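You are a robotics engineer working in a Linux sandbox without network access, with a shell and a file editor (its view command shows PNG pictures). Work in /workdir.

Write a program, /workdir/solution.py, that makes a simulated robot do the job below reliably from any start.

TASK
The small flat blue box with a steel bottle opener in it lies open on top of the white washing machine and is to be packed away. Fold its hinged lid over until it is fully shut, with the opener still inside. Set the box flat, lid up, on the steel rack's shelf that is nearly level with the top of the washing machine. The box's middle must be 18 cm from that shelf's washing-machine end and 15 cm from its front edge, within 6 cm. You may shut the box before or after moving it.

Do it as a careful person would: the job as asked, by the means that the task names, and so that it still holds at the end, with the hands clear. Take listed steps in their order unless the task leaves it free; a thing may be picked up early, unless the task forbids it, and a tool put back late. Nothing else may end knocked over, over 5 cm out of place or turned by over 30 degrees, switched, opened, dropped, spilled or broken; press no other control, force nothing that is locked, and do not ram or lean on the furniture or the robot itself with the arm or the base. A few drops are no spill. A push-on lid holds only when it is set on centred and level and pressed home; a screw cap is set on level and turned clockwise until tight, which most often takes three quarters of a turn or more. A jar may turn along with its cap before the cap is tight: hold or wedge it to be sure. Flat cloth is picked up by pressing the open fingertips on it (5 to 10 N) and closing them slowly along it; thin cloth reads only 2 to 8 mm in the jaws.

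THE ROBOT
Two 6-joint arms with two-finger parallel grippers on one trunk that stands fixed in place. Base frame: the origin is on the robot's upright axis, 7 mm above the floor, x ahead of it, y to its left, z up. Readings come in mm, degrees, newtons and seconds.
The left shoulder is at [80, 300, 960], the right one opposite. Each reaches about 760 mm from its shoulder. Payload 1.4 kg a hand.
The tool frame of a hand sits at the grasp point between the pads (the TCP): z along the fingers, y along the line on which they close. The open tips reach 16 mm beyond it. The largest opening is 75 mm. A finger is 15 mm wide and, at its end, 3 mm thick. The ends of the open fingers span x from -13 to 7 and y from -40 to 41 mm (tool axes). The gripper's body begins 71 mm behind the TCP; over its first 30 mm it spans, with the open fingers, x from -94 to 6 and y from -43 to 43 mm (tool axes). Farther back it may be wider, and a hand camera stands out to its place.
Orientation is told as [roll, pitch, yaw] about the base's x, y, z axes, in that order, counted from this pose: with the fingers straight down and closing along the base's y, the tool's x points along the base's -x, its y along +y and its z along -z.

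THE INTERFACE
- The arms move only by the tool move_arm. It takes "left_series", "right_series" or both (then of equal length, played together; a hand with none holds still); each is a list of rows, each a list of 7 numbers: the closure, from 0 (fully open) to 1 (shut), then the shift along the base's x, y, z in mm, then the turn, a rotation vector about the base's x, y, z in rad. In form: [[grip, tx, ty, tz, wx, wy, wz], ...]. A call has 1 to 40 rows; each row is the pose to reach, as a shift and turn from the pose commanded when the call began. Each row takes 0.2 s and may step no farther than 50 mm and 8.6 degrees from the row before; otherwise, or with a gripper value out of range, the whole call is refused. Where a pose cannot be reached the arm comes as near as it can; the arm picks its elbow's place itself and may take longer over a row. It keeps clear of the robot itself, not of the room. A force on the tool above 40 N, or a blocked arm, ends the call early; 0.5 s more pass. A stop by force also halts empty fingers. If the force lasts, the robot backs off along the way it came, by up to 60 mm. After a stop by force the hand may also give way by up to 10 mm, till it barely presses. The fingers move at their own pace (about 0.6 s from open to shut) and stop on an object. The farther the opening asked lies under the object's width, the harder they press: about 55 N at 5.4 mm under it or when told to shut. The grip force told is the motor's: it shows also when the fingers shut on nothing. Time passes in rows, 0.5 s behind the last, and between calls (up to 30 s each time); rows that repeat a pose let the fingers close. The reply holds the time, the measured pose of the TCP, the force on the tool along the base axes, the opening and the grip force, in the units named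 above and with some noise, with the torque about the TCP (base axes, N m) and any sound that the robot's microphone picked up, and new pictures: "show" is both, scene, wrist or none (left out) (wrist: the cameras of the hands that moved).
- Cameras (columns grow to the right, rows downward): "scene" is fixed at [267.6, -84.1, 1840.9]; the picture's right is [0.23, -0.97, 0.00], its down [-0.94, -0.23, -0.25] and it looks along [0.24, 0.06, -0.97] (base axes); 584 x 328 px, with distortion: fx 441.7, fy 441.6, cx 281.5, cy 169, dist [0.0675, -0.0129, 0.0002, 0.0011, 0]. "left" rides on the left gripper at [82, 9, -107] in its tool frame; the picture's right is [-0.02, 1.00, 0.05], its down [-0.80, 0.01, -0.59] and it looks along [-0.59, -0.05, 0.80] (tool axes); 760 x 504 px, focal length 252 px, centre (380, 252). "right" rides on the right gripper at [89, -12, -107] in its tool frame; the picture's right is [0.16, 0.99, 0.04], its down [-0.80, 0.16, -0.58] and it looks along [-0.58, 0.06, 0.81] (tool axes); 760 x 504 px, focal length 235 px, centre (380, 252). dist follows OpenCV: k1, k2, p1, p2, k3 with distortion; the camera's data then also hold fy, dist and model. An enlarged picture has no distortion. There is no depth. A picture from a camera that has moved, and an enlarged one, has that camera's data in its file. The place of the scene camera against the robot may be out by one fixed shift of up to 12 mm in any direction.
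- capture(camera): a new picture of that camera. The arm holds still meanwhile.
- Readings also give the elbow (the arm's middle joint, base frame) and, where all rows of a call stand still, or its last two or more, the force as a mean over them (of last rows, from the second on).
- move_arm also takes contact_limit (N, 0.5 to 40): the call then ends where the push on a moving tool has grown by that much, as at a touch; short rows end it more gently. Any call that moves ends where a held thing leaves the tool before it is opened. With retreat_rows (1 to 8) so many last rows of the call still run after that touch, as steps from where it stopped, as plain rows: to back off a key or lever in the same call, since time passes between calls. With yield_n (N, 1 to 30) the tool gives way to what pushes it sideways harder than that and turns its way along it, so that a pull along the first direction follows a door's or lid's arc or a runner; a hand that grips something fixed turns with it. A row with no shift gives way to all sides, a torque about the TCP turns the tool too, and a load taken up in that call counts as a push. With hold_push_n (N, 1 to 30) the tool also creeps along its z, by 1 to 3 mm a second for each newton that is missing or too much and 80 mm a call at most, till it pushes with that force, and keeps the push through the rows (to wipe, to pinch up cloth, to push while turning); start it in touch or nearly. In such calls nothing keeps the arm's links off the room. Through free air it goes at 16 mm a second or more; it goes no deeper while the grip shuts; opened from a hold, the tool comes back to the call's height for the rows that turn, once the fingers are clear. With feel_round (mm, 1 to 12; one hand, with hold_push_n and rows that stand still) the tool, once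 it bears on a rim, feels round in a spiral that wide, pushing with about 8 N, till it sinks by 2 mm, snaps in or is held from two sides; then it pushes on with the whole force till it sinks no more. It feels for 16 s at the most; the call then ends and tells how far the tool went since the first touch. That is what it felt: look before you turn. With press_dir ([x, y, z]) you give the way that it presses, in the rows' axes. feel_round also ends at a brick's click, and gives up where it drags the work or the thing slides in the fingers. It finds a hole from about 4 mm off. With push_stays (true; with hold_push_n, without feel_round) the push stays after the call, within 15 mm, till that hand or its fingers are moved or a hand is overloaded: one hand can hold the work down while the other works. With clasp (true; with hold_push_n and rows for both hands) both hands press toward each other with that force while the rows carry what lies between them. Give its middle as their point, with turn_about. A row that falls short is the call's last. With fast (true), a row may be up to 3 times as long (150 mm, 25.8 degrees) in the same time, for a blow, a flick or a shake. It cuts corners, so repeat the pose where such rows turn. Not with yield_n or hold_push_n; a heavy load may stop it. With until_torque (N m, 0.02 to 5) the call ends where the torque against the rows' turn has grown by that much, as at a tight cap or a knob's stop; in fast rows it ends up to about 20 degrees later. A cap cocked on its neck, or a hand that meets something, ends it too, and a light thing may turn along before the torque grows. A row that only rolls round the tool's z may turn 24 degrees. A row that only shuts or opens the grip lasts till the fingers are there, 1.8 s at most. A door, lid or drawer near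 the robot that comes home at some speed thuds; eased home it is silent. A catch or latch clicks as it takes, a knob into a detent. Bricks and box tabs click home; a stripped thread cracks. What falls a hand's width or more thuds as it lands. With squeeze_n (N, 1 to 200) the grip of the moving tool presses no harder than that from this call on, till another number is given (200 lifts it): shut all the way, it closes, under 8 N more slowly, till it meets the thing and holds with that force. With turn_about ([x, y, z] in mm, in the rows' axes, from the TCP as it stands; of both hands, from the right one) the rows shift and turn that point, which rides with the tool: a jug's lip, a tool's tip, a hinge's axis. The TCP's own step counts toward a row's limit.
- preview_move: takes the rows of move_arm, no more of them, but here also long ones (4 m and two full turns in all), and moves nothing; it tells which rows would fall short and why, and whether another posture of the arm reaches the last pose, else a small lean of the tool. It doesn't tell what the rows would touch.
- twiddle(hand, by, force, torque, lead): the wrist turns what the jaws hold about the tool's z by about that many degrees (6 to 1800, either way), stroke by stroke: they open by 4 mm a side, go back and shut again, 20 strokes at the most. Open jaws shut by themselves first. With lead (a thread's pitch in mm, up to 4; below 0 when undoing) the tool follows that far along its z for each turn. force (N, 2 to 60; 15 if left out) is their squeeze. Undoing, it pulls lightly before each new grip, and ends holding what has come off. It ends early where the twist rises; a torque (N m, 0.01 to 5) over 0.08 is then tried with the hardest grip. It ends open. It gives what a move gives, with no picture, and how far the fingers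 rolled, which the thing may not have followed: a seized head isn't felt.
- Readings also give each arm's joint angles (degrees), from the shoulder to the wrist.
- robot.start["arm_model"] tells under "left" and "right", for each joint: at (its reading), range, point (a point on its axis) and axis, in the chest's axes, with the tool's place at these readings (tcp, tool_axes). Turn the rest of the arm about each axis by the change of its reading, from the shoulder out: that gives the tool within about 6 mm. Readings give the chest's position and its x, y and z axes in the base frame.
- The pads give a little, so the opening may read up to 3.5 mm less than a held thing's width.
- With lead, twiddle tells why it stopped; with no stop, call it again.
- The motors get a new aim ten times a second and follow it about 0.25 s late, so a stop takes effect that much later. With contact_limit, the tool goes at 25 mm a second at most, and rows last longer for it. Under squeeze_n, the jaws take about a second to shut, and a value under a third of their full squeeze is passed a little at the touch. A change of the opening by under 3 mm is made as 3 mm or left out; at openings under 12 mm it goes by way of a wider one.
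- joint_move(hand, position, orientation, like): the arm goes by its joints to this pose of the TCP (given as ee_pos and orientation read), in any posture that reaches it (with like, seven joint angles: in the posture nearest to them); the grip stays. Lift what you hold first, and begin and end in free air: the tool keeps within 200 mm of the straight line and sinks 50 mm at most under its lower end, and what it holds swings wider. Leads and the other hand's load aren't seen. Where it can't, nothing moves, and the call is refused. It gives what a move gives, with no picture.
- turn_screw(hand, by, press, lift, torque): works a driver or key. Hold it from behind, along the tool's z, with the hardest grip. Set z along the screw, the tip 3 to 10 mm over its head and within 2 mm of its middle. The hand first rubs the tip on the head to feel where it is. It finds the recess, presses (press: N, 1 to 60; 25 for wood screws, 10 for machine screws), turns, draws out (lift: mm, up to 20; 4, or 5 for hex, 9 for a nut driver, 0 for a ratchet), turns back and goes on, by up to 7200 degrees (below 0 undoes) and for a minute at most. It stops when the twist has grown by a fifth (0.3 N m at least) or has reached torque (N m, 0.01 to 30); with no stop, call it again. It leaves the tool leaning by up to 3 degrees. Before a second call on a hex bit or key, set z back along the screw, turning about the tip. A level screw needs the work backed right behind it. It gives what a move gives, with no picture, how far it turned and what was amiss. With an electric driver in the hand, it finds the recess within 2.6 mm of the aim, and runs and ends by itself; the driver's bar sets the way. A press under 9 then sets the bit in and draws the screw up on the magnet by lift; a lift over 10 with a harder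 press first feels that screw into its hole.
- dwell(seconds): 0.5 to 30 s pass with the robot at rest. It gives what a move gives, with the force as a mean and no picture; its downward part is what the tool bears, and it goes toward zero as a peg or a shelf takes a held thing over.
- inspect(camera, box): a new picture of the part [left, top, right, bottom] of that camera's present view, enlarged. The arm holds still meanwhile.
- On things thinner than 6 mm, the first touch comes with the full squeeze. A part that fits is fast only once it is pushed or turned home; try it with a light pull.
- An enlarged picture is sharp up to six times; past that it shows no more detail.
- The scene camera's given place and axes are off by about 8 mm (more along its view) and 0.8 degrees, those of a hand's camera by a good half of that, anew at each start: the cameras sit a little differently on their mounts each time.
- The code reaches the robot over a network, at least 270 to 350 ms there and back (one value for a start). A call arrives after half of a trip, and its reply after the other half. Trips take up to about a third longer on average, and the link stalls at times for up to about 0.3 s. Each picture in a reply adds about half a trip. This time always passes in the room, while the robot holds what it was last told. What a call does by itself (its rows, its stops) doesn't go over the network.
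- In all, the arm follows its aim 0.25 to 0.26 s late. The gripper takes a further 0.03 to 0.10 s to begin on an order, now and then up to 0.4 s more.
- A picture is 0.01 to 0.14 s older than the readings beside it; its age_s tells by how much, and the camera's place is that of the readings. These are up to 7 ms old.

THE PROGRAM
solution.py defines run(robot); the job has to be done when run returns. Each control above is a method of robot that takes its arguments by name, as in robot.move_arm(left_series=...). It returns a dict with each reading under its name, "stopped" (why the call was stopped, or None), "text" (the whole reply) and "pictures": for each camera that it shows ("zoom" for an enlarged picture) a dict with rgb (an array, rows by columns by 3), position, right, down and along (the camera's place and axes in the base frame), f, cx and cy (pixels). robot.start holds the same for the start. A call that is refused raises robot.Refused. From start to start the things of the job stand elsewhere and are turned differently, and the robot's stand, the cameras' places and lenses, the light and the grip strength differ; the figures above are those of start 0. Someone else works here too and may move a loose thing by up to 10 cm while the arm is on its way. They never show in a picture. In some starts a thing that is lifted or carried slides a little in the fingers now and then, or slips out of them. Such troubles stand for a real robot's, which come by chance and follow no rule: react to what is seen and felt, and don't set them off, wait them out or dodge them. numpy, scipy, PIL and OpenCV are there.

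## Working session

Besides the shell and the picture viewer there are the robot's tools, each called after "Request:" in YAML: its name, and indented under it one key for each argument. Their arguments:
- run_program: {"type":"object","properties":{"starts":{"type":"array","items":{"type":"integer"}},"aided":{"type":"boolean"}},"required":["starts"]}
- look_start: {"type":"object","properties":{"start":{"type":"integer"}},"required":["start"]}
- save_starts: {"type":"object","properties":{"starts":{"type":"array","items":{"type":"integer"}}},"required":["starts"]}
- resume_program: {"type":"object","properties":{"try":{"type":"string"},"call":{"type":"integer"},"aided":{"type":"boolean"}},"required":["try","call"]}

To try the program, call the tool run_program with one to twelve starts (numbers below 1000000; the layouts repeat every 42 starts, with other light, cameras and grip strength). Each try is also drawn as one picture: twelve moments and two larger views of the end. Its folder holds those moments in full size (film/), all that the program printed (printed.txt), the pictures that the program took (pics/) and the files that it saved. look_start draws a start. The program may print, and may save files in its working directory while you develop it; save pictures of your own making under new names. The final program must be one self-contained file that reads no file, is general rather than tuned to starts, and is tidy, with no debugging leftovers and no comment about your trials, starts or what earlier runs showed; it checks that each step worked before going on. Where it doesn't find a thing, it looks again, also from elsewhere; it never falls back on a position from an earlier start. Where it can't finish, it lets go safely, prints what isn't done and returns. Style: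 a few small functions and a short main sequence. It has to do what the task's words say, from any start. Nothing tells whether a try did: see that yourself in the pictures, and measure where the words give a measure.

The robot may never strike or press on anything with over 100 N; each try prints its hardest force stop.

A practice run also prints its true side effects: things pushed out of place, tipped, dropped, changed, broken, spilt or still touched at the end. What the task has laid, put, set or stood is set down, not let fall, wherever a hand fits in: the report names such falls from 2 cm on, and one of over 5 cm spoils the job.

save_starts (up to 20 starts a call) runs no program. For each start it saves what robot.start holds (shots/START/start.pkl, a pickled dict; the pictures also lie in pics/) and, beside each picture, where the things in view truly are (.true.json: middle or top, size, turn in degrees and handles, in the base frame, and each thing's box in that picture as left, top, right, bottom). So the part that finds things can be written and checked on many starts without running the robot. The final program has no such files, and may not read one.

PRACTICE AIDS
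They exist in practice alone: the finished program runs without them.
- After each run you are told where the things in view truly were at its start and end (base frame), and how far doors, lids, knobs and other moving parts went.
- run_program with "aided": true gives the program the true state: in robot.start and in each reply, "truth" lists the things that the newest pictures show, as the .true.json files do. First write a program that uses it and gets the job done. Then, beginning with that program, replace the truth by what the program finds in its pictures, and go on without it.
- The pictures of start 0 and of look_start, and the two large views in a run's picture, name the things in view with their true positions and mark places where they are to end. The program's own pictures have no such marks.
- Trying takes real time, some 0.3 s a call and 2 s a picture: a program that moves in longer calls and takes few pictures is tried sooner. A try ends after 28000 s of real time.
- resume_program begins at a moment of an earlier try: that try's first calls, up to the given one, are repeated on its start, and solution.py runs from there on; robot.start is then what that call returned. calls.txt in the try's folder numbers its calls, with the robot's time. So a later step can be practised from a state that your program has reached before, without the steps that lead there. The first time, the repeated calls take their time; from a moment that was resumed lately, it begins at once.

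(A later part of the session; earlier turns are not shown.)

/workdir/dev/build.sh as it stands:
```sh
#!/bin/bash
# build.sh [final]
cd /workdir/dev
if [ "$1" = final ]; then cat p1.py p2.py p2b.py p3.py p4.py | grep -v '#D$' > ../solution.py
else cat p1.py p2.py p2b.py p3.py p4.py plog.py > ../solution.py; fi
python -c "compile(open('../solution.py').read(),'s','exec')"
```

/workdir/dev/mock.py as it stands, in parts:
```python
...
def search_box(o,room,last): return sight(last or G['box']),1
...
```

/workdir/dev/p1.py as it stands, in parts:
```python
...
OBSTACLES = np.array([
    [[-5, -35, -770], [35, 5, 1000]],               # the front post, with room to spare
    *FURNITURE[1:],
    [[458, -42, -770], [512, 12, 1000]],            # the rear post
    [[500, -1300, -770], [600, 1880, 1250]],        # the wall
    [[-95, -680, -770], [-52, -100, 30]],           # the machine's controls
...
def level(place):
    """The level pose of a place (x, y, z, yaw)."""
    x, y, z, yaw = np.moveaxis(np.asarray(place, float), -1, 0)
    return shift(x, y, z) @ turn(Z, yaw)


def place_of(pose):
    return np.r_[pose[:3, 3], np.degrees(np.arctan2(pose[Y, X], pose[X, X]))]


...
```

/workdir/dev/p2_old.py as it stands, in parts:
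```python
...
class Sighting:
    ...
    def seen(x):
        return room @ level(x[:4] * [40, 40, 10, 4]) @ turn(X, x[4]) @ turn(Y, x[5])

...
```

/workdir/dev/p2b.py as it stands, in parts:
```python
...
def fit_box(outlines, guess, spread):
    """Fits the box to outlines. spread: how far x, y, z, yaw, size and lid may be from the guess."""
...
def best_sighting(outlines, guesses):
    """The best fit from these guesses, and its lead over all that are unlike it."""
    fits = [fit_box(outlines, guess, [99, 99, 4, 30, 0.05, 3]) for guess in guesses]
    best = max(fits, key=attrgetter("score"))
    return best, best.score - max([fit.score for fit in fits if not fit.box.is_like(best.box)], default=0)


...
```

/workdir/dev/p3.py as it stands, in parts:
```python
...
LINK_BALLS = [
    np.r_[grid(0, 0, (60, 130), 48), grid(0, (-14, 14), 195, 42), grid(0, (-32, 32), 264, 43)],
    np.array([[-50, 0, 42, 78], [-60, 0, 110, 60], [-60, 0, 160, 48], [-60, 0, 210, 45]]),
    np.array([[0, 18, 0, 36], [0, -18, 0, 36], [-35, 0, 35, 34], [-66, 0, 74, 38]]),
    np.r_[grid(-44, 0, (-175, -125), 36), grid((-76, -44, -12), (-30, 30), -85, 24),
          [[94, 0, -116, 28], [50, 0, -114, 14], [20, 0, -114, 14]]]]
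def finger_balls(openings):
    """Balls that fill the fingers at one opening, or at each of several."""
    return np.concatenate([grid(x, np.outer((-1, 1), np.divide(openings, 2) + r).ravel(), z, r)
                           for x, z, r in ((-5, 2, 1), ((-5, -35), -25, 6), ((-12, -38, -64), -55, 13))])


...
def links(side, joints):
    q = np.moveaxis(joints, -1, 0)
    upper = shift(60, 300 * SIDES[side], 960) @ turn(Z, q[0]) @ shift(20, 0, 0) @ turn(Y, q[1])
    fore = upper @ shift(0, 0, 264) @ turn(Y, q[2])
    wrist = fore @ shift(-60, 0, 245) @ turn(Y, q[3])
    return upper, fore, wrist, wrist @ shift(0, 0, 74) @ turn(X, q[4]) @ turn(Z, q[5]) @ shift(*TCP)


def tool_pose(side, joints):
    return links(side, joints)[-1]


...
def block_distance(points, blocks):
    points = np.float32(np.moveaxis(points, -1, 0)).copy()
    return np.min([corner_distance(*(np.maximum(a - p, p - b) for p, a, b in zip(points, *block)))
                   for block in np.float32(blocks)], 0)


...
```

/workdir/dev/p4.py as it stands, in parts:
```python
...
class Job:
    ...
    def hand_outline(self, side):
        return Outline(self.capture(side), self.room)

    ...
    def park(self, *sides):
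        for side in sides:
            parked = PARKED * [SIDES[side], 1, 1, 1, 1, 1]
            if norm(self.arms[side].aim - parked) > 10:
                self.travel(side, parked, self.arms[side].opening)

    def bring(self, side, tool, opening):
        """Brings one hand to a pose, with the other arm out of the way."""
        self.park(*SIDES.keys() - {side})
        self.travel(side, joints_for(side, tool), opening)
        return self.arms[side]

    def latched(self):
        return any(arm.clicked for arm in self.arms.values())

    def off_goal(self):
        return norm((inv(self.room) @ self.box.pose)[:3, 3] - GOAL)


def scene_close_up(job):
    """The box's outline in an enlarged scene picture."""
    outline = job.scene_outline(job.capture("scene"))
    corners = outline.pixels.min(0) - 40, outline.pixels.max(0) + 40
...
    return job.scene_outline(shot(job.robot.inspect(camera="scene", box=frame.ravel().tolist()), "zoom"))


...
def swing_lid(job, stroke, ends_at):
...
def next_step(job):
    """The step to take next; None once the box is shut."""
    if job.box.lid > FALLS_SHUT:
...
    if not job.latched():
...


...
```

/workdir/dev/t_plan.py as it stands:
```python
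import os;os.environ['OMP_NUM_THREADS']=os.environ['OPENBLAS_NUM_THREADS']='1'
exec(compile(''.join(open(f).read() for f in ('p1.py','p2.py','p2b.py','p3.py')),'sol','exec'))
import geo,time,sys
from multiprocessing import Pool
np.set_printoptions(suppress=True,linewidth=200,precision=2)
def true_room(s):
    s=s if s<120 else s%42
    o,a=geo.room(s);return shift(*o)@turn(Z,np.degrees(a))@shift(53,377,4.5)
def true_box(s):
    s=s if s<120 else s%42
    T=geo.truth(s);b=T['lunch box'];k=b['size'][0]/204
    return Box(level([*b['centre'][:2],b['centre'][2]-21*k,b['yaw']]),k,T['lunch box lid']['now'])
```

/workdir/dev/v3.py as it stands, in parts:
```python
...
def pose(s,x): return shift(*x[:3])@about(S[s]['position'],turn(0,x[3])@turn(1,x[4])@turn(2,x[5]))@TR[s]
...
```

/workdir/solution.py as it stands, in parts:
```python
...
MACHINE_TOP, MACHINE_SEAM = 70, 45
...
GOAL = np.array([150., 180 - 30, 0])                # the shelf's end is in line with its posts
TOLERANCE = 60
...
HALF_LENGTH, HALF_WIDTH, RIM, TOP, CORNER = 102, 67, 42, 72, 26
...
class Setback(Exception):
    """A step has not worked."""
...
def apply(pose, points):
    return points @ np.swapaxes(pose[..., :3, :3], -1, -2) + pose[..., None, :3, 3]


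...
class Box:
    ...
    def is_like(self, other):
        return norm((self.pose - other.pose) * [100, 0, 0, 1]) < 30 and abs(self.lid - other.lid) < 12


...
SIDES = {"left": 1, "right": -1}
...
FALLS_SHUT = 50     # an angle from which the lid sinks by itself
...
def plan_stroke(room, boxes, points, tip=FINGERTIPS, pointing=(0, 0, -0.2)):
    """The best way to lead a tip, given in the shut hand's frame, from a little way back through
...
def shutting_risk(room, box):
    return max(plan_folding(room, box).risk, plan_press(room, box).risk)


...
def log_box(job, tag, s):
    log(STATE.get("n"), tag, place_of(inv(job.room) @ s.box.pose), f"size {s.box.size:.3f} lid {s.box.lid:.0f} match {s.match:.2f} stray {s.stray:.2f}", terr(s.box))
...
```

Request:
run_program:
  starts: [323,324,325,326,327,328,329,330,331,333,315,322]
  aided: true

```text
start 323: the program ran to its end; ended at 333 s after 75 calls; force stops 0; side effects: none; picture: runs/033_start323/film.png
truly, at the start (base frame, mm): lunch box middle [498.0, -166.0, 864.0], turned -68.0 degrees; lunch box lid middle [567.0, -138.0, 965.0], turned to 75.0 degrees (shut 0.0, open 105.0); washing machine program dial middle [424.0, -315.0, 769.0], turned to 0.0 degrees (shut 0.0, open 315.0); bottle opener middle [470.0, -178.0, 848.0], turned -68.0 degrees; washing machine power button middle [449.0, -468.0, 753.0], slid to -0.0 (shut 0.0, open 2.0); washing machine soap drawer middle [495.0, -125.0, 762.0], slid to 0.0 (shut 0.0, open 200.0); washing machine start button middle [460.0, -573.0, 753.0], slid to -0.0 (shut 0.0, open 2.0); glasses case middle [722.0, -502.0, 861.0], turned -128.0 degrees; blue hot box upper catch middle [313.0, 203.0, 507.0], turned to -0.0 degrees (shut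 0.0, open 90.0)
truly, at the end (base frame, mm): lunch box middle [574.0, 222.0, 794.0], turned -22.0 degrees; lunch box lid middle [573.0, 220.0, 840.0], turned to -0.0 degrees (shut 0.0, open 105.0)
truly, parts that move: lunch box lid turns from 0 (shut) to 105 (open) degrees: 75 at the start, -0 to 105 on the way, -0 at the end; washing machine program dial turns from 0 (shut) to 315 (open) degrees: 0 at the start, 0 to 0 on the way, 0 at the end; washing machine power button slides from 0 (shut) to 2 (open) mm: -0 at the start, -0 to -0 on the way, -0 at the end; washing machine soap drawer slides from 0 (shut) to 200 (open) mm: 0 at the start, 0 to 0 on the way, 0 at the end; washing machine start button slides from 0 (shut) to 2 (open) mm: -0 at the start, -0 to -0 on the way, -0 at the end; blue hot box upper catch turns from 0 (shut) to 90 (open) degrees: -0 at the start, -0 to -0 on the way, -0 at the end; tumble dryer water tank slides from 0 (shut) to 200 (open) mm: 0 at the start, 0 to 0 on the way, 0 at the end
The box is packed away.

start 324: the program ran to its end; ended at 254 s after 63 calls; force stops 0; side effects: none; picture: runs/033_start324/film.png
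truly, at the start (base frame, mm): lunch box middle [476.0, -265.0, 870.0], turned 60.0 degrees; lunch box lid middle [415.0, -229.0, 966.0], turned to 75.0 degrees (shut 0.0, open 105.0); washing machine program dial middle [357.0, -390.0, 776.0], turned to 0.0 degrees (shut 0.0, open 315.0); bottle opener middle [502.0, -279.0, 855.0], turned 60.0 degrees; washing machine power button middle [365.0, -545.0, 760.0], slid to -0.0 (shut 0.0, open 2.0); washing machine soap drawer middle [448.0, -210.0, 769.0], slid to 0.0 (shut 0.0, open 200.0); washing machine start button middle [365.0, -650.0, 760.0], slid to -0.0 (shut 0.0, open 2.0); glasses case middle [732.0, -575.0, 868.0], turned -121.0 degrees; blue hot box upper catch middle [303.0, 137.0, 514.0], turned to -0.0 degrees (shut 0.0, open 90.0); washing machine door middle [365.0, -397.0, 441.0], turned to 0.0 degrees (shut 0.0, open 130.0)
truly, at the end (base frame, mm): lunch box middle [563.0, 122.0, 800.0], turned 58.0 degrees; lunch box lid middle [565.0, 121.0, 844.0], turned to -0.0 degrees (shut 0.0, open 105.0); washing machine power button middle [365.0, -545.0, 760.0], slid to -0.0 (shut 0.0, open 2.0); washing machine program dial middle [357.0, -390.0, 776.0], turned to 0.0 degrees (shut 0.0, open 315.0); washing machine start button middle [365.0, -650.0, 760.0], slid to -0.0 (shut 0.0, open 2.0)
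truly, parts that move: lunch box lid turns from 0 (shut) to 105 (open) degrees: 75 at the start, -0 to 105 on the way, -0 at the end; washing machine program dial turns from 0 (shut) to 315 (open) degrees: 0 at the start, 0 to 0 on the way, 0 at the end; washing machine power button slides from 0 (shut) to 2 (open) mm: -0 at the start, -0 to -0 on the way, -0 at the end; washing machine soap drawer slides from 0 (shut) to 200 (open) mm: 0 at the start, 0 to 0 on the way, 0 at the end; washing machine start button slides from 0 (shut) to 2 (open) mm: -0 at the start, -0 to -0 on the way, -0 at the end; blue hot box upper catch turns from 0 (shut) to 90 (open) degrees: -0 at the start, -0 to -0 on the way, -0 at the end; washing machine door turns from 0 (shut) to 130 (open) degrees: 0 at the start, 0 to 0 on the way, 0 at the end
The box is packed away.

start 325: the program ran to its end; ended at 303 s after 85 calls; force stops 0; side effects: none; picture: runs/033_start325/film.png
truly, at the start (base frame, mm): lunch box middle [602.0, -127.0, 868.0], turned 7.0 degrees; lunch box lid middle [593.0, -57.0, 963.0], turned to 75.0 degrees (shut 0.0, open 105.0); washing machine program dial middle [418.0, -332.0, 774.0], turned to 0.0 degrees (shut 0.0, open 315.0); washing machine soap drawer middle [491.0, -143.0, 767.0], slid to 0.0 (shut 0.0, open 200.0); washing machine power button middle [441.0, -485.0, 758.0], slid to -0.0 (shut 0.0, open 2.0); bottle opener middle [607.0, -156.0, 853.0], turned 7.0 degrees; washing machine start button middle [451.0, -590.0, 758.0], slid to -0.0 (shut 0.0, open 2.0); glasses case middle [690.0, -478.0, 866.0], turned -141.0 degrees; blue hot box upper catch middle [313.0, 188.0, 512.0], turned to -0.0 degrees (shut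 0.0, open 90.0); washing machine door middle [426.0, -338.0, 439.0], turned to 0.0 degrees (shut 0.0, open 130.0)
truly, at the end (base frame, mm): lunch box middle [557.0, 220.0, 798.0], turned -25.0 degrees; lunch box lid middle [556.0, 217.0, 841.0], turned to -0.0 degrees (shut 0.0, open 105.0)
truly, parts that move: lunch box lid turns from 0 (shut) to 105 (open) degrees: 75 at the start, -0 to 105 on the way, -0 at the end; washing machine program dial turns from 0 (shut) to 315 (open) degrees: 0 at the start, 0 to 0 on the way, 0 at the end; washing machine soap drawer slides from 0 (shut) to 200 (open) mm: 0 at the start, 0 to 0 on the way, 0 at the end; washing machine power button slides from 0 (shut) to 2 (open) mm: -0 at the start, -0 to -0 on the way, -0 at the end; washing machine start button slides from 0 (shut) to 2 (open) mm: -0 at the start, -0 to -0 on the way, -0 at the end; blue hot box upper catch turns from 0 (shut) to 90 (open) degrees: -0 at the start, -0 to -0 on the way, -0 at the end; washing machine door turns from 0 (shut) to 130 (open) degrees: 0 at the start, 0 to 0 on the way, 0 at the end; tumble dryer water tank slides from 0 (shut) to 200 (open) mm: 0 at the start, 0 to 0 on the way, 0 at the end
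The box is packed away.

start 326: the program ran to its end; ended at 299 s after 82 calls; force stops 0; side effects: none; picture: runs/033_start326/film.png
truly, at the start (base frame, mm): lunch box middle [478.0, -117.0, 864.0], turned 179.0 degrees; lunch box lid middle [476.0, -189.0, 963.0], turned to 75.0 degrees (shut 0.0, open 105.0); washing machine program dial middle [282.0, -265.0, 770.0], turned to 0.0 degrees (shut 0.0, open 315.0); bottle opener middle [478.0, -87.0, 849.0], turned 179.0 degrees; washing machine soap drawer middle [363.0, -79.0, 763.0], slid to 0.0 (shut 0.0, open 200.0); glasses case middle [732.0, -439.0, 863.0], turned -85.0 degrees; blue hot box upper catch middle [199.0, 258.0, 508.0], turned to -0.0 degrees (shut 0.0, open 90.0)
truly, at the end (base frame, mm): lunch box middle [477.0, 291.0, 794.0], turned 121.0 degrees; lunch box lid middle [479.0, 293.0, 839.0], turned to -0.0 degrees (shut 0.0, open 105.0); washing machine start button middle [305.0, -524.0, 754.0], slid to -0.0 (shut 0.0, open 2.0); washing machine power button middle [299.0, -419.0, 754.0], slid to -0.0 (shut 0.0, open 2.0); tumble dryer water tank middle [371.0, -737.0, 761.0], slid to 0.0 (shut 0.0, open 200.0)
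truly, parts that move: lunch box lid turns from 0 (shut) to 105 (open) degrees: 75 at the start, -0 to 105 on the way, -0 at the end; washing machine program dial turns from 0 (shut) to 315 (open) degrees: 0 at the start, 0 to 0 on the way, 0 at the end; washing machine soap drawer slides from 0 (shut) to 200 (open) mm: 0 at the start, 0 to 0 on the way, 0 at the end; blue hot box upper catch turns from 0 (shut) to 90 (open) degrees: -0 at the start, -0 to -0 on the way, -0 at the end; tumble dryer water tank slides from 0 (shut) to 200 (open) mm: 0 at the start, 0 to 0 on the way, 0 at the end; washing machine power button slides from 0 (shut) to 2 (open) mm: -0 at the start, -0 to -0 on the way, -0 at the end; washing machine start button slides from 0 (shut) to 2 (open) mm: -0 at the start, -0 to -0 on the way, -0 at the end
The box is packed away.

start 327: the program ran to its end; ended at 243 s after 57 calls; force stops 0; side effects: none; picture: runs/033_start327/film.png
truly, at the start (base frame, mm): lunch box middle [493.0, -249.0, 879.0], turned 40.0 degrees; lunch box lid middle [451.0, -199.0, 974.0], turned to 71.3 degrees (shut 0.0, open 105.0); washing machine program dial middle [310.0, -394.0, 785.0], turned to 0.0 degrees (shut 0.0, open 315.0); bottle opener middle [513.0, -272.0, 865.0], turned 40.0 degrees; washing machine power button middle [309.0, -550.0, 769.0], slid to -0.0 (shut 0.0, open 2.0); washing machine soap drawer middle [411.0, -219.0, 778.0], slid to 0.0 (shut 0.0, open 200.0); glasses case middle [551.0, -559.0, 878.0], turned -39.0 degrees; blue hot box upper catch middle [287.0, 135.0, 524.0], turned to -0.0 degrees (shut 0.0, open 90.0); washing machine door middle [317.0, -402.0, 451.0], turned to 0.0 degrees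 (shut 0.0, open 130.0)
truly, at the end (base frame, mm): lunch box middle [563.0, 111.0, 809.0], turned 57.0 degrees; lunch box lid middle [565.0, 109.0, 853.0], turned to -0.0 degrees (shut 0.0, open 105.0); washing machine power button middle [309.0, -550.0, 769.0], slid to -0.0 (shut 0.0, open 2.0); washing machine program dial middle [310.0, -394.0, 785.0], turned to 0.0 degrees (shut 0.0, open 315.0); washing machine start button middle [303.0, -654.0, 769.0], slid to -0.0 (shut 0.0, open 2.0)
truly, parts that move: lunch box lid turns from 0 (shut) to 105 (open) degrees: 71.3 at the start, -0 to 105 on the way, -0 at the end; washing machine program dial turns from 0 (shut) to 315 (open) degrees: 0 at the start, 0 to 0 on the way, 0 at the end; washing machine power button slides from 0 (shut) to 2 (open) mm: -0 at the start, -0 to -0 on the way, -0 at the end; washing machine soap drawer slides from 0 (shut) to 200 (open) mm: 0 at the start, 0 to 0 on the way, 0 at the end; blue hot box upper catch turns from 0 (shut) to 90 (open) degrees: -0 at the start, -0 to -0 on the way, -0 at the end; washing machine door turns from 0 (shut) to 130 (open) degrees: 0 at the start, 0 to 0 on the way, 0 at the end; washing machine start button slides from 0 (shut) to 2 (open) mm: -0 at the start, -0 to -0 on the way, -0 at the end
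The box is packed away.

start 328: the program ran to its end; ended at 278 s after 68 calls; force stops 0; side effects: none; picture: runs/033_start328/film.png
truly, at the start (base frame, mm): lunch box middle [541.0, -133.0, 876.0], turned -50.0 degrees; lunch box lid middle [597.0, -85.0, 976.0], turned to 75.0 degrees (shut 0.0, open 105.0); washing machine program dial middle [312.0, -327.0, 781.0], turned to 0.0 degrees (shut 0.0, open 315.0); bottle opener middle [519.0, -153.0, 860.0], turned -50.0 degrees; washing machine soap drawer middle [382.0, -138.0, 774.0], slid to 0.0 (shut 0.0, open 200.0); washing machine power button middle [338.0, -480.0, 765.0], slid to -0.0 (shut 0.0, open 2.0); washing machine start button middle [350.0, -585.0, 765.0], slid to -0.0 (shut 0.0, open 2.0); glasses case middle [689.0, -482.0, 873.0], turned -45.0 degrees; blue hot box upper catch middle [199.0, 190.0, 519.0], turned to -0.0 degrees (shut 0.0, open 90.0); washing machine door middle [321.0, -334.0, 446.0], turned to 0.0 degrees (shut 0.0, open 130.0)
truly, at the end (base frame, mm): lunch box middle [460.0, 220.0, 806.0], turned -38.0 degrees; lunch box lid middle [458.0, 218.0, 851.0], turned to -0.0 degrees (shut 0.0, open 105.0); washing machine power button middle [338.0, -480.0, 765.0], slid to -0.0 (shut 0.0, open 2.0); washing machine program dial middle [312.0, -327.0, 781.0], turned to 0.0 degrees (shut 0.0, open 315.0); washing machine start button middle [350.0, -585.0, 765.0], slid to -0.0 (shut 0.0, open 2.0)
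truly, parts that move: lunch box lid turns from 0 (shut) to 105 (open) degrees: 75 at the start, -0 to 105 on the way, -0 at the end; washing machine program dial turns from 0 (shut) to 315 (open) degrees: 0 at the start, 0 to 0 on the way, 0 at the end; washing machine soap drawer slides from 0 (shut) to 200 (open) mm: 0 at the start, 0 to 0 on the way, 0 at the end; washing machine power button slides from 0 (shut) to 2 (open) mm: -0 at the start, -0 to -0 on the way, -0 at the end; washing machine start button slides from 0 (shut) to 2 (open) mm: -0 at the start, -0 to -0 on the way, -0 at the end; blue hot box upper catch turns from 0 (shut) to 90 (open) degrees: -0 at the start, -0 to -0 on the way, -0 at the end; washing machine door turns from 0 (shut) to 130 (open) degrees: 0 at the start, 0 to 0 on the way, 0 at the end
The box is packed away.

start 329: the program ran to its end; ended at 293 s after 70 calls; force stops 0; side effects: none; picture: runs/033_start329/film.png
truly, at the start (base frame, mm): lunch box middle [697.0, -193.0, 867.0], turned 128.0 degrees; hire rack lower shelf top [882.0, 957.0, 776.0], turned -94.0 degrees; lunch box lid middle [640.0, -238.0, 966.0], turned to 75.0 degrees (shut 0.0, open 105.0); washing machine program dial middle [485.0, -336.0, 773.0], turned to 0.0 degrees (shut 0.0, open 315.0); washing machine power button middle [483.0, -491.0, 757.0], slid to -0.0 (shut 0.0, open 2.0); washing machine soap drawer middle [588.0, -161.0, 766.0], slid to 0.0 (shut 0.0, open 200.0); washing machine start button middle [477.0, -596.0, 757.0], slid to -0.0 (shut 0.0, open 2.0); bottle opener middle [721.0, -175.0, 852.0], turned 128.0 degrees; blue hot box upper catch middle [466.0, 194.0, 511.0], turned to -0.0 degrees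 (shut 0.0, open 90.0)
truly, at the end (base frame, mm): lunch box middle [736.0, 183.0, 797.0], turned 149.0 degrees; lunch box lid middle [737.0, 185.0, 842.0], turned to -0.0 degrees (shut 0.0, open 105.0)
truly, parts that move: lunch box lid turns from 0 (shut) to 105 (open) degrees: 75 at the start, -0 to 105 on the way, -0 at the end; washing machine program dial turns from 0 (shut) to 315 (open) degrees: 0 at the start, 0 to 0 on the way, 0 at the end; washing machine power button slides from 0 (shut) to 2 (open) mm: -0 at the start, -0 to -0 on the way, -0 at the end; washing machine soap drawer slides from 0 (shut) to 200 (open) mm: 0 at the start, 0 to 0 on the way, 0 at the end; washing machine start button slides from 0 (shut) to 2 (open) mm: -0 at the start, -0 to -0 on the way, -0 at the end; blue hot box upper catch turns from 0 (shut) to 90 (open) degrees: -0 at the start, -0 to -0 on the way, -0 at the end; tumble dryer water tank slides from 0 (shut) to 200 (open) mm: 0 at the start, 0 to 0 on the way, 0 at the end
The box is packed away.

start 330: the program ran to its end; ended at 269 s after 65 calls; force stops 0; side effects: none; picture: runs/033_start330/film.png
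truly, at the start (base frame, mm): lunch box middle [497.0, -186.0, 868.0], turned 126.0 degrees; lunch box lid middle [398.0, -256.0, 963.0], turned to 105.0 degrees (shut 0.0, open 105.0); washing machine program dial middle [310.0, -336.0, 771.0], turned to 0.0 degrees (shut 0.0, open 315.0); washing machine power button middle [333.0, -489.0, 755.0], slid to -0.0 (shut 0.0, open 2.0); washing machine start button middle [344.0, -594.0, 755.0], slid to -0.0 (shut 0.0, open 2.0); glasses case middle [644.0, -472.0, 866.0], turned -46.0 degrees; bottle opener middle [521.0, -168.0, 851.0], turned 126.0 degrees; washing machine soap drawer middle [384.0, -147.0, 764.0], slid to 0.0 (shut 0.0, open 200.0); blue hot box upper catch middle [206.0, 184.0, 510.0], turned to -0.0 degrees (shut 0.0, open 90.0); washing machine door middle [319.0, -342.0, 437.0], turned to 0.0 degrees (shut 0.0, open 130.0)
truly, at the end (base frame, mm): lunch box middle [479.0, 204.0, 798.0], turned -147.0 degrees; lunch box lid middle [477.0, 206.0, 847.0], turned to -0.0 degrees (shut 0.0, open 105.0); washing machine start button middle [344.0, -594.0, 755.0], slid to -0.0 (shut 0.0, open 2.0); washing machine program dial middle [310.0, -336.0, 771.0], turned to 0.0 degrees (shut 0.0, open 315.0)
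truly, parts that move: lunch box lid turns from 0 (shut) to 105 (open) degrees: 105 at the start, -0 to 105 on the way, -0 at the end; washing machine program dial turns from 0 (shut) to 315 (open) degrees: 0 at the start, 0 to 0 on the way, 0 at the end; washing machine power button slides from 0 (shut) to 2 (open) mm: -0 at the start, -0 to -0 on the way, -0 at the end; washing machine start button slides from 0 (shut) to 2 (open) mm: -0 at the start, -0 to -0 on the way, -0 at the end; washing machine soap drawer slides from 0 (shut) to 200 (open) mm: 0 at the start, 0 to 0 on the way, 0 at the end; blue hot box upper catch turns from 0 (shut) to 90 (open) degrees: -0 at the start, -0 to -0 on the way, -0 at the end; washing machine door turns from 0 (shut) to 130 (open) degrees: 0 at the start, 0 to 0 on the way, 0 at the end; tumble dryer water tank slides from 0 (shut) to 200 (open) mm: 0 at the start, 0 to 0 on the way, 0 at the end
The box is packed away.

start 331: the program ran to its end; ended at 272 s after 67 calls; force stops 0; side effects: none; picture: runs/033_start331/film.png
truly, at the start (base frame, mm): lunch box middle [545.0, -250.0, 864.0], turned 74.0 degrees; lunch box lid middle [479.0, -230.0, 957.0], turned to 75.0 degrees (shut 0.0, open 105.0); washing machine program dial middle [345.0, -342.0, 770.0], turned to 0.0 degrees (shut 0.0, open 315.0); washing machine soap drawer middle [430.0, -158.0, 763.0], slid to 0.0 (shut 0.0, open 200.0); washing machine power button middle [360.0, -497.0, 754.0], slid to -0.0 (shut 0.0, open 2.0); bottle opener middle [574.0, -258.0, 849.0], turned 74.0 degrees; washing machine start button middle [364.0, -602.0, 754.0], slid to -0.0 (shut 0.0, open 2.0); glasses case middle [650.0, -519.0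, 862.0], turned -33.0 degrees; blue hot box upper catch middle [272.0, 182.0, 508.0], turned to -0.0 degrees (shut 0.0, open 90.0)
truly, at the end (base frame, mm): lunch box middle [533.0, 190.0, 794.0], turned 66.0 degrees; lunch box lid middle [535.0, 189.0, 836.0], turned to -0.0 degrees (shut 0.0, open 105.0); washing machine power button middle [360.0, -497.0, 754.0], slid to -0.0 (shut 0.0, open 2.0); washing machine start button middle [364.0, -602.0, 754.0], slid to -0.0 (shut 0.0, open 2.0); washing machine program dial middle [345.0, -342.0, 770.0], turned to 0.0 degrees (shut 0.0, open 315.0)
truly, parts that move: lunch box lid turns from 0 (shut) to 105 (open) degrees: 75 at the start, -0 to 105 on the way, -0 at the end; washing machine program dial turns from 0 (shut) to 315 (open) degrees: 0 at the start, 0 to 0 on the way, 0 at the end; washing machine soap drawer slides from 0 (shut) to 200 (open) mm: 0 at the start, 0 to 0 on the way, 0 at the end; washing machine power button slides from 0 (shut) to 2 (open) mm: -0 at the start, -0 to -0 on the way, -0 at the end; washing machine start button slides from 0 (shut) to 2 (open) mm: -0 at the start, -0 to -0 on the way, -0 at the end; blue hot box upper catch turns from 0 (shut) to 90 (open) degrees: -0 at the start, -0 to -0 on the way, -0 at the end
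The box is packed away.

start 333: the program ran to its end; ended at 410 s after 99 calls; force stops 0; side effects: none; picture: runs/033_start333/film.png
truly, at the start (base frame, mm): lunch box middle [593.0, -248.0, 870.0], turned 131.0 degrees; lunch box lid middle [541.0, -294.0, 964.0], turned to 75.0 degrees (shut 0.0, open 105.0); washing machine program dial middle [395.0, -407.0, 776.0], turned to 0.0 degrees (shut 0.0, open 315.0); washing machine soap drawer middle [468.0, -219.0, 769.0], slid to 0.0 (shut 0.0, open 200.0); washing machine power button middle [418.0, -561.0, 760.0], slid to -0.0 (shut 0.0, open 2.0); bottle opener middle [615.0, -228.0, 855.0], turned 131.0 degrees; washing machine start button middle [429.0, -665.0, 760.0], slid to -0.0 (shut 0.0, open 2.0); blue hot box upper catch middle [290.0, 112.0, 514.0], turned to -0.0 degrees (shut 0.0, open 90.0)
truly, at the end (base frame, mm): lunch box middle [559.0, 130.0, 800.0], turned 153.0 degrees; lunch box lid middle [561.0, 133.0, 842.0], turned to -0.0 degrees (shut 0.0, open 105.0); washing machine program dial middle [395.0, -407.0, 776.0], turned to 0.0 degrees (shut 0.0, open 315.0); washing machine power button middle [418.0, -561.0, 760.0], slid to -0.0 (shut 0.0, open 2.0)
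truly, parts that move: lunch box lid turns from 0 (shut) to 105 (open) degrees: 75 at the start, -0 to 105 on the way, -0 at the end; washing machine program dial turns from 0 (shut) to 315 (open) degrees: 0 at the start, 0 to 0 on the way, 0 at the end; washing machine soap drawer slides from 0 (shut) to 200 (open) mm: 0 at the start, 0 to 0 on the way, 0 at the end; washing machine power button slides from 0 (shut) to 2 (open) mm: -0 at the start, -0 to -0 on the way, -0 at the end; washing machine start button slides from 0 (shut) to 2 (open) mm: -0 at the start, -0 to -0 on the way, -0 at the end; blue hot box upper catch turns from 0 (shut) to 90 (open) degrees: -0 at the start, -0 to -0 on the way, -0 at the end
Looking again: the box has moved.
The box is packed away.

start 315: the program ran to its end; ended at 400 s after 114 calls; force stops 0; side effects: none; picture: runs/033_start315/film.png
truly, at the start (base frame, mm): lunch box middle [636.0, -180.0, 867.0], turned -37.0 degrees; hire rack lower shelf top [801.0, 956.0, 776.0], turned -94.0 degrees; lunch box lid middle [680.0, -122.0, 965.0], turned to 75.0 degrees (shut 0.0, open 105.0); washing machine program dial middle [389.0, -332.0, 772.0], turned to 0.0 degrees (shut 0.0, open 315.0); washing machine soap drawer middle [493.0, -159.0, 765.0], slid to 0.0 (shut 0.0, open 200.0); washing machine power button middle [385.0, -487.0, 756.0], slid to -0.0 (shut 0.0, open 2.0); bottle opener middle [619.0, -204.0, 852.0], turned -37.0 degrees; glasses case middle [608.0, -552.0, 865.0], turned -87.0 degrees; blue hot box upper catch middle [376.0, 198.0, 511.0], turned to -0.0 degrees (shut 0.0, open 90.0); washing machine door middle [396.0, -340.0, 438.0], turned to 0.0 degrees (shut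 0.0, open 130.0)
truly, at the end (base frame, mm): lunch box middle [629.0, 165.0, 797.0], turned -31.0 degrees; lunch box lid middle [627.0, 163.0, 842.0], turned to -0.0 degrees (shut 0.0, open 105.0); washing machine start button middle [377.0, -592.0, 756.0], slid to -0.0 (shut 0.0, open 2.0); washing machine power button middle [385.0, -487.0, 756.0], slid to -0.0 (shut 0.0, open 2.0); washing machine program dial middle [389.0, -332.0, 772.0], turned to 0.0 degrees (shut 0.0, open 315.0)
truly, parts that move: lunch box lid turns from 0 (shut) to 105 (open) degrees: 75 at the start, -0 to 105 on the way, -0 at the end; washing machine program dial turns from 0 (shut) to 315 (open) degrees: 0 at the start, 0 to 0 on the way, 0 at the end; washing machine soap drawer slides from 0 (shut) to 200 (open) mm: 0 at the start, 0 to 0 on the way, 0 at the end; washing machine power button slides from 0 (shut) to 2 (open) mm: -0 at the start, -0 to -0 on the way, -0 at the end; blue hot box upper catch turns from 0 (shut) to 90 (open) degrees: -0 at the start, -0 to -0 on the way, -0 at the end; washing machine door turns from 0 (shut) to 130 (open) degrees: 0 at the start, 0 to 0 on the way, 0 at the end; red hot box upper catch turns from 0 (shut) to 90 (open) degrees: -0 at the start, -0 to -0 on the way, -0 at the end; washing machine start button slides from 0 (shut) to 2 (open) mm: -0 at the start, -0 to -0 on the way, -0 at the end
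The box is packed away.

start 322: the program ran to its end; ended at 238 s after 55 calls; force stops 0; side effects: none; picture: runs/033_start322/film.png
truly, at the start (base frame, mm): lunch box middle [566.0, -128.0, 875.0], turned 20.0 degrees; lunch box lid middle [540.0, -60.0, 974.0], turned to 75.0 degrees (shut 0.0, open 105.0); washing machine program dial middle [458.0, -295.0, 780.0], turned to 0.0 degrees (shut 0.0, open 315.0); washing machine power button middle [484.0, -448.0, 764.0], slid to -0.0 (shut 0.0, open 2.0); bottle opener middle [577.0, -156.0, 859.0], turned 20.0 degrees; washing machine soap drawer middle [528.0, -105.0, 773.0], slid to 0.0 (shut 0.0, open 200.0); washing machine start button middle [496.0, -552.0, 764.0], slid to -0.0 (shut 0.0, open 2.0); glasses case middle [752.0, -406.0, 874.0], turned -104.0 degrees; blue hot box upper catch middle [344.0, 223.0, 518.0], turned to -0.0 degrees (shut 0.0, open 90.0); washing machine door middle [466.0, -301.0, 445.0], turned to 0.0 degrees (shut 0.0, open 130.0)
truly, at the end (base frame, mm): lunch box middle [607.0, 242.0, 805.0], turned 51.0 degrees; lunch box lid middle [609.0, 240.0, 850.0], turned to -0.0 degrees (shut 0.0, open 105.0)
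truly, parts that move: lunch box lid turns from 0 (shut) to 105 (open) degrees: 75 at the start, -0 to 105 on the way, -0 at the end; washing machine program dial turns from 0 (shut) to 315 (open) degrees: 0 at the start, 0 to 0 on the way, 0 at the end; washing machine power button slides from 0 (shut) to 2 (open) mm: -0 at the start, -0 to -0 on the way, -0 at the end; washing machine soap drawer slides from 0 (shut) to 200 (open) mm: 0 at the start, 0 to 0 on the way, 0 at the end; washing machine start button slides from 0 (shut) to 2 (open) mm: -0 at the start, -0 to -0 on the way, -0 at the end; blue hot box upper catch turns from 0 (shut) to 90 (open) degrees: -0 at the start, -0 to -0 on the way, -0 at the end; washing machine door turns from 0 (shut) to 130 (open) degrees: 0 at the start, 0 to 0 on the way, 0 at the end; tumble dryer water tank slides from 0 (shut) to 200 (open) mm: 0 at the start, 0 to 0 on the way, 0 at the end
The box is packed away.
```

```bash
cd /workdir/dev; python rep.py 033; grep -h '^force' ../runs/033_*/log.txt | ./lg | cut -c1-12 | tr '\n' ';'; grep -h leant ../runs/03[1-3]_*/log.txt | ./lg | head; grep -v '^  ' ../runs/033_start333/log.txt | ./lg | grep -B8 -A5 SETBACK
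```

```text
315 roomerr [ -1.3 -11.2  -4.9  -0. ] end [139. 137.  -1. -27.] -0.0 legs ['rwall', 'llid', 'lwall'] min match 0.49
   at release 56 [-3.  4. -9. -4.] tilt 6
322 roomerr [ 5.3 -4.  -6.2 -0.6] end [147. 139.  -1.  44.] -0.0 legs ['rlid'] min match 0.78
323 roomerr [ 0.6 -4.6  2.4  0.2] end [145. 140.  -1. -28.] -0.0 legs ['lwall'] min match 0.5
324 roomerr [ 1.6 -9.3 -3.4 -0.4] end [143. 135.  -1.  58.] -0.0 legs ['rlid'] min match 0.55
325 roomerr [-2.3  3.6  2.7  0. ] end [130. 158.  -1. -31.] -0.0 legs ['rwall', 'llid'] min match 0.63
326 roomerr [ 2.9  0.8  0.6 -0. ] end [164. 166.  -2. 118.] -0.0 legs ['rlid', 'lwall'] min match 0.64
327 roomerr [-3.9  0.6 -5.8 -0.4] end [161. 142.  -1.  60.] -0.0 legs ['rlid'] min match 0.59
   tilt 18 0 5
328 roomerr [ 7.7 -3.6 -7.1  0.1] end [147. 150.  -1. -45.] -0.0 legs ['llid'] min match 0.61
329 roomerr [ 1.1  0.4 -0.5  0.7] end [154. 157.  -2. 153.] -0.0 legs ['llid'] min match 0.64
330 roomerr [-1.9 -7.3  0.  -0.2] end [ 157.  144.   -1. -153.] -0.0 legs ['rlid'] min match 0.61
331 roomerr [-0.9 -6.1 -1.4  0.3] end [145. 147.  -1.  64.] -0.0 legs ['rlid'] min match 0.55
333 roomerr [ 4.4 -4.2 -2.  -0. ] end [153. 141.  -1. 147.] -0.0 legs ['llid', 'lwall'] min match 0.5
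   tilt 29 1 8
   tilt 35 8 14
   tilt 38 13 8
   at release 40 [ -2.   7. -13.   5.] tilt 8
force 12 17.;force 8 12.8;force 12 17.;force 12 7.4;force 16 16.;force 24 21.;force 20 12.;force 24 17.;force 16 20.;force 20 19.;force 20 17.;force 20 16.;LEG left lid [77 -15 57] 3.07 [150 150 0 150] q [-58 55 54 1 -15 10]
21 close [149 -227 71 126] size 0.970 lid 105 match 0.95 stray 0.00 ERR [3 6 0 1] 0 t 0
24 close [150 -228 71 126] size 0.969 lid 105 match 0.92 stray 0.00 ERR [4 5 -0 0] -0 t 0
28 gripped ERR [3 -3 -1 -3] -0 t 1 
32 lifted ERR [11 -14 6 -6] 0 t 6 [-1 -1 -2]
37 over ERR [39 -33 11 -6] 0 t 13 [-5 3 -6]
38 down ERR [23 -19 -14 -7] 0 t 8 [4 -4 15]
42 close [126 165 -0 162] size 0.970 lid 105 match 0.95 stray 0.00 ERR [-1 0 -1 0] -0 t 0
SETBACK the box has moved
STEP find_box
46 scene lead 0.25 [100 162 -0 161] size 0.975 lid 104 match 0.67 stray 0.00 ERR [-27 -4 -1 -0] -0 t 0
50 afar lead 0.39 [112 162 1 161] size 0.973 lid 105 match 0.77 stray 0.00 ERR [-15 -3 -0 -0] -0 t 0
STEP move_box
LEG left wall [55 -64 28] 1.86 [150 150 0 150] q [-8 27 117 0 8 -0]
```

```bash
cd /workdir/dev && python - <<'E'
s=open('p2b.py').read()
s=s.replace("""    fits = [fit_box(outlines, guess, [99, 99, 4, 30, 0.05, 3]) for guess in guesses]
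""","""    if not guesses:
        raise Setback("nothing blue stands on the machine or the shelf")
    fits = [fit_box(outlines, guess, [99, 99, 4, 30, 0.05, 3]) for guess in guesses]
""")
open('p2b.py','w').write(s)
E
./build.sh final; ls ../runs/033_start333; python - <<'E'
import ast,re,collections
src=open('/workdir/solution.py').read();t=ast.parse(src)
names=collections.Counter(re.findall(r'\w+',src))
for n in ast.walk(t):
    if isinstance(n,(ast.FunctionDef,ast.ClassDef)) and names[n.name]<2: print('unused',n.name)
    if isinstance(n,ast.Name) and isinstance(n.ctx,ast.Store) and names[n.id]<2: print('unused var',n.id)
    if isinstance(n,ast.alias) and names[n.asname or n.name]<2: print('unused import',n.name)
    if isinstance(n,ast.FunctionDef) and n.end_lineno-n.lineno>20: print('long',n.name,n.end_lineno-n.lineno)
print(len(src.splitlines()),'log' in names and re.findall(r'.*\blog\w*\(.*',src), '\n\n\n\n' in src)
E
awk 'length>120{print FNR": "length}' ../solution.py; sed -n '/^def scene_close_up/,/^def look_closely/p;/^def press_lid/,/^def choose_leg/p;/^def move_box/,$p' ../solution.py
```

```text
calls.txt
dump.pkl
film
film.png
log.txt
pics
printed.txt
solution.py
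long find_box 23
long convey 24
unused run
unused var UPRIGHT
1155 ['        grey = cv2.GaussianBlur(np.log(np.float32(picture["rgb"]).mean(-1) + 15), (0, 0), 0.8)', '    colour = np.log(cv2.GaussianBlur(np.float32(picture["rgb"]), (0, 0), 0.8) + 10)'] False
def scene_close_up(job):
    """The box's outline in an enlarged scene picture."""
    outline = job.scene_outline(job.capture("scene"))
    corners = outline.pixels.min(0) - 40, outline.pixels.max(0) + 40
    frame = np.clip(corners, 0, outline.size).astype(int)
    return job.scene_outline(shot(job.robot.inspect(camera="scene", box=frame.ravel().tolist()), "zoom"))


def look_from_afar(job, spot):
    view = plan_stroke(job.room, [job.box], spot[None, None], tip=np.array([-50, 0, 200]))
    if view.risk >= 1:
        raise Setback("no hand can look there")
    job.bring(view.side, view.tools[0], 0)
    return job.hand_outline(view.side)


def find_box(job):
    """Looks for the box with the scene camera and a hand's, from more places if need be."""
    job.park(*SIDES)
    outlines, handled = [], job.tried and job.box
    spots = list(apply(job.room, np.array([GOAL, [110, -240, MACHINE_TOP], [220, -40, MACHINE_TOP / 2]])))
    if job.box:
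        spots.insert(0, job.box.pose[:3, 3])
    with suppress(Setback):
        outlines.append(scene_close_up(job))
        sighting, lead = search_box(outlines, job.room, job.box)
        if sighting.score > 0.7 and lead > 0.05:
            job.box = sighting.box
            spots.insert(0, job.box.pose[:3, 3])
    for spot in spots:
        with suppress(Setback):
            outline = look_from_afar(job, spot + [0, 0, TOP])
            sighting, lead = search_box([outline, *outlines], job.room, job.box)
            expected = 0.12 * bool(handled and handled.is_like(sighting.box))
            if sighting.score + expected > 0.55:
                outlines.insert(0, outline)
                if (lead + expected) * len(outlines) > 0.2:
                    job.box = sighting.box
                    return
    raise Setback("the box is not to be found")


def look_all_round(job):
    job.survey(*map(job.capture, CAMERAS))
    find_box(job)


def look_closely(job, arm, doubt=12):
def press_lid(job):
    """Presses the folded lid harder and harder till its catch clicks."""
    arm, (above, near) = begin_stroke(job, plan_press(job.room, job.box))
    arm.reach(near)
    touch = arm.posture_for(shift(0, 0, -15) @ near)
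    arm.follow([touch + arm.strain(touch, FINGERTIPS, -4)], SLOW)
    touch = arm.joints
    with suppress(Setback):
        for force in range(8, 45, 4):
            if job.latched() or arm.tool[Z, 3] < near[Z, 3] - 60:
                break
            arm.follow([touch + arm.strain(touch, FINGERTIPS, -force)], STEADY)
    arm.follow([touch, arm.posture_for(above)], STEADY)
    if not job.latched():
        raise Setback("the catch has not clicked")
    job.box = replace(job.box, lid=0)
    look_closely(job, arm)


def choose_leg(job, legs):
def move_box(job):
    """Does the next thing that gets the box nearer to its place."""
    transfers = Transfers(job.room, job.box.size)
    legs = transfers.next_legs(job.box)
    if job.box.lid < STAYS_OPEN:
        stroke = plan_opening(job.room, job.box)
        later = transfers.next_legs(replace(job.box, lid=WIDE_OPEN))
        if later and later[0].cost + price(stroke.risk) + 0.1 < (legs[0].cost if legs else np.inf):
            return swing_lid(job, stroke, WIDE_OPEN)
    carry_box(job, choose_leg(job, legs))
    if job.off_goal() < TOLERANCE:
        with suppress(Setback):
            find_box(job)   # a second measurement, while the box can still be moved


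def fold_lid(job):
    swing_lid(job, plan_folding(job.room, job.box), AJAR)


def reopen_lid(job):
    swing_lid(job, plan_reopening(job.room, job.box), WIDE_OPEN)
    find_box(job)


def next_step(job):
    """The step to take next; None once the box is shut."""
    if job.box.lid > FALLS_SHUT:
        return fold_lid if job.off_goal() < TOLERANCE / 2 and shutting_risk(job.room, job.box) < 1.5 else move_box
    if not job.latched():
        return press_lid if job.off_goal() < TOLERANCE else reopen_lid


def shortfalls(job):
    if not job.box:
        return ["the box has not been found"]
    checks = {"the box is not at its place": job.off_goal() < TOLERANCE, "its lid is not shut": job.latched()}
    return [words for words, met in checks.items() if not met]


def run(robot):
    job, step, patience = Job(robot), find_box, 40
    while step and patience > 0:
        try:
            step(job)
            step, patience = next_step(job), patience - 1
        except Setback as setback:
            print(f"Looking again: {setback}.")
            step, patience = look_all_round if step is find_box else find_box, patience - 3
    for side in SIDES:
        with suppress(Setback):
            job.park(side)
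    print(f"Not done: {' and '.join(shortfalls(job))}." if shortfalls(job) else "The box is packed away.")
```

```bash
cd /workdir/dev && python - <<'E'
s=open('p4.py').read()
a=s.index("def look_from_afar");b=s.index("def look_all_round")
s=s[:a]+'''def look_from_above(job):
    """Takes the box as the scene camera shows it, if that is clear. Gives the outlines seen."""
    outlines = []
    with suppress(Setback):
        outlines.append(scene_close_up(job))
        sighting, lead = search_box(outlines, job.room, job.box)
        log_box(job, f"scene lead {lead:.2f}", sighting)  #D
        if sighting.score > 0.7 and lead > 0.05:
            job.box = sighting.box
    return outlines


def look_from_afar(job, spot):
    view = plan_stroke(job.room, [job.box], spot[None, None], tip=np.array([-50, 0, 200]))
    if view.risk >= 1:
        raise Setback("no hand can look there")
    job.bring(view.side, view.tools[0], 0)
    return job.hand_outline(view.side)


def find_box(job):
    """Looks for the box with the scene camera and a hand's, all over the shelf and the machine
    if need be. It takes less proof that the box is where a hand has left it."""
    job.park(*SIDES)
    last, outlines = job.box, look_from_above(job)
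    elsewhere = apply(job.room, np.array([GOAL, [110, -240, MACHINE_TOP], [220, -40, MACHINE_TOP / 2]]))
    for spot in [*(box.pose[:3, 3] for box in (job.box, last) if box), *elsewhere]:
        with suppress(Setback):
            outline = look_from_afar(job, spot + [0, 0, TOP])
            sighting, lead = search_box([outline, *outlines], job.room, job.box)
            log_box(job, f"afar lead {lead:.2f}", sighting)  #D
            trust = 0.12 if job.tried and last.is_like(sighting.box) else 0
            if sighting.score + trust > 0.55:
                outlines.insert(0, outline)
                if (lead + trust) * len(outlines) > 0.2:
                    job.box = sighting.box
                    return
    raise Setback("the box is not to be found")


'''+s[b:]
a=s.index("def next_step");b=s.index("def shortfalls")
s=s[:a]+'''def next_step(job):
    """The step to take next; None once the box is shut."""
    if job.latched():
        return None
    if job.box.lid < FALLS_SHUT:
        return press_lid if job.off_goal() < TOLERANCE else reopen_lid
    well_placed = job.off_goal() < TOLERANCE / 2 and shutting_risk(job.room, job.box) < 1.5
    return fold_lid if well_placed else move_box


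'''+s[b:]
s=s.replace("""            return swing_lid(job, stroke, WIDE_OPEN)
""","""            swing_lid(job, stroke, WIDE_OPEN)
            return
""")
open('p4.py','w').write(s)
E
python mock.py 3 8; ./build.sh final; grep -c 'log_' ../solution.py; cat > fin.py <<'E'
# fin.py start:x,y,z ... -> end place on the shelf
from t_plan import *
for a in sys.argv[1:]:
    s,p=a.split(':');p=apply(inv(true_room(int(s))),np.array(p.split(','),float))[0]
    print(s,'layout',int(s)%42,p.round(),'off',norm(p[:2]-[147,148]).round(),'off(plate end)',norm(p[:2]-[150,180]).round())
E
```

```text
3 |llid77 FRONT [162,162,135] ! convey [-48,68,45,-23,-20,7] sl0.1 sl0.3 The box is packed away. risk 0.74 188s (8)
8 |rlid0 [30,-285,15] |llid0 FRONT [150,150,0] sl0.1 sl0.2 The box is packed away. risk 0.18 196s (11)
0
```

```bash
cd /workdir/dev && cat > t_q.py <<'E'
from t_plan import *
s=int(sys.argv[1]);side=sys.argv[2];q=np.array(eval(sys.argv[3]),float)
rng=np.random.default_rng(s);room=true_room(s)@level(rng.normal(0,[6,6,3,.7]))
fr=links(side,q);B=LINK_BALLS+[finger_balls(0)]
for i,b in enumerate(B):
    c=apply(inv(room)@fr[min(i,3)],b[:,:3]);g=np.array([block_distance(c,[o])-b[:,3] for o in OBSTACLES]);k=np.unravel_index(g.argmin(),g.shape);print(i,g.min().round(),'obst',k[0],b[k[1]],c[k[1]].round())
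print(place_of(inv(room)@tool_pose(side,q)))
E
python t_q.py 3 left '[-48,68,45,-23,-20,7]'; for k in 1 2 3; do SEED=${k}00 python mock.py 3 35; done
```

```text
0 256.0 obst 0 [  0.  32. 264.  43.] [-303.   30.  274.]
1 149.0 obst 0 [-60   0 210  45] [-167. -141.  247.]
2 135.0 obst 0 [ 0 18  0 36] [-131. -150.  234.]
3 -1.0 obst 2 [  94.    0. -116.   28.] [ -36. -218.   97.]
4 117.0 obst 2 [-12. -13. -55.  13.] [  10. -266.  200.]
[  65.98 -274.17  189.87   66.92]
3 |llid70 FRONT [162,162,135] sl0.1 sl0.3 The box is packed away. risk 0.18 184s (9)
35 sr0.4 |llid70 FRONT [150,150,150] sl0.2 sl0.3 The box is packed away. risk 0.25 195s (8)
3 |rlid70 [30,-195,150] |llid70 FRONT [150,162,150] sl0.1 sl0.2 The box is packed away. risk 0.10 211s (12)
35 sr0.4 |llid70 FRONT [150,150,150] sl0.2 sl0.3 The box is packed away. risk 0.17 196s (8)
3 |rlid70 [120,-195,150] |llid70 FRONT [150,162,150] sl0.1 sl0.2 The box is packed away. risk 0.10 211s (12)
35 sr0.5 ! travel [29,41,57,30,45,42] ! reach [28,42,55,30,44,42] |llid70 FRONT [150,150,150] sl0.2 sl0.3 The box is packed away. risk 0.62 193s (9)
```

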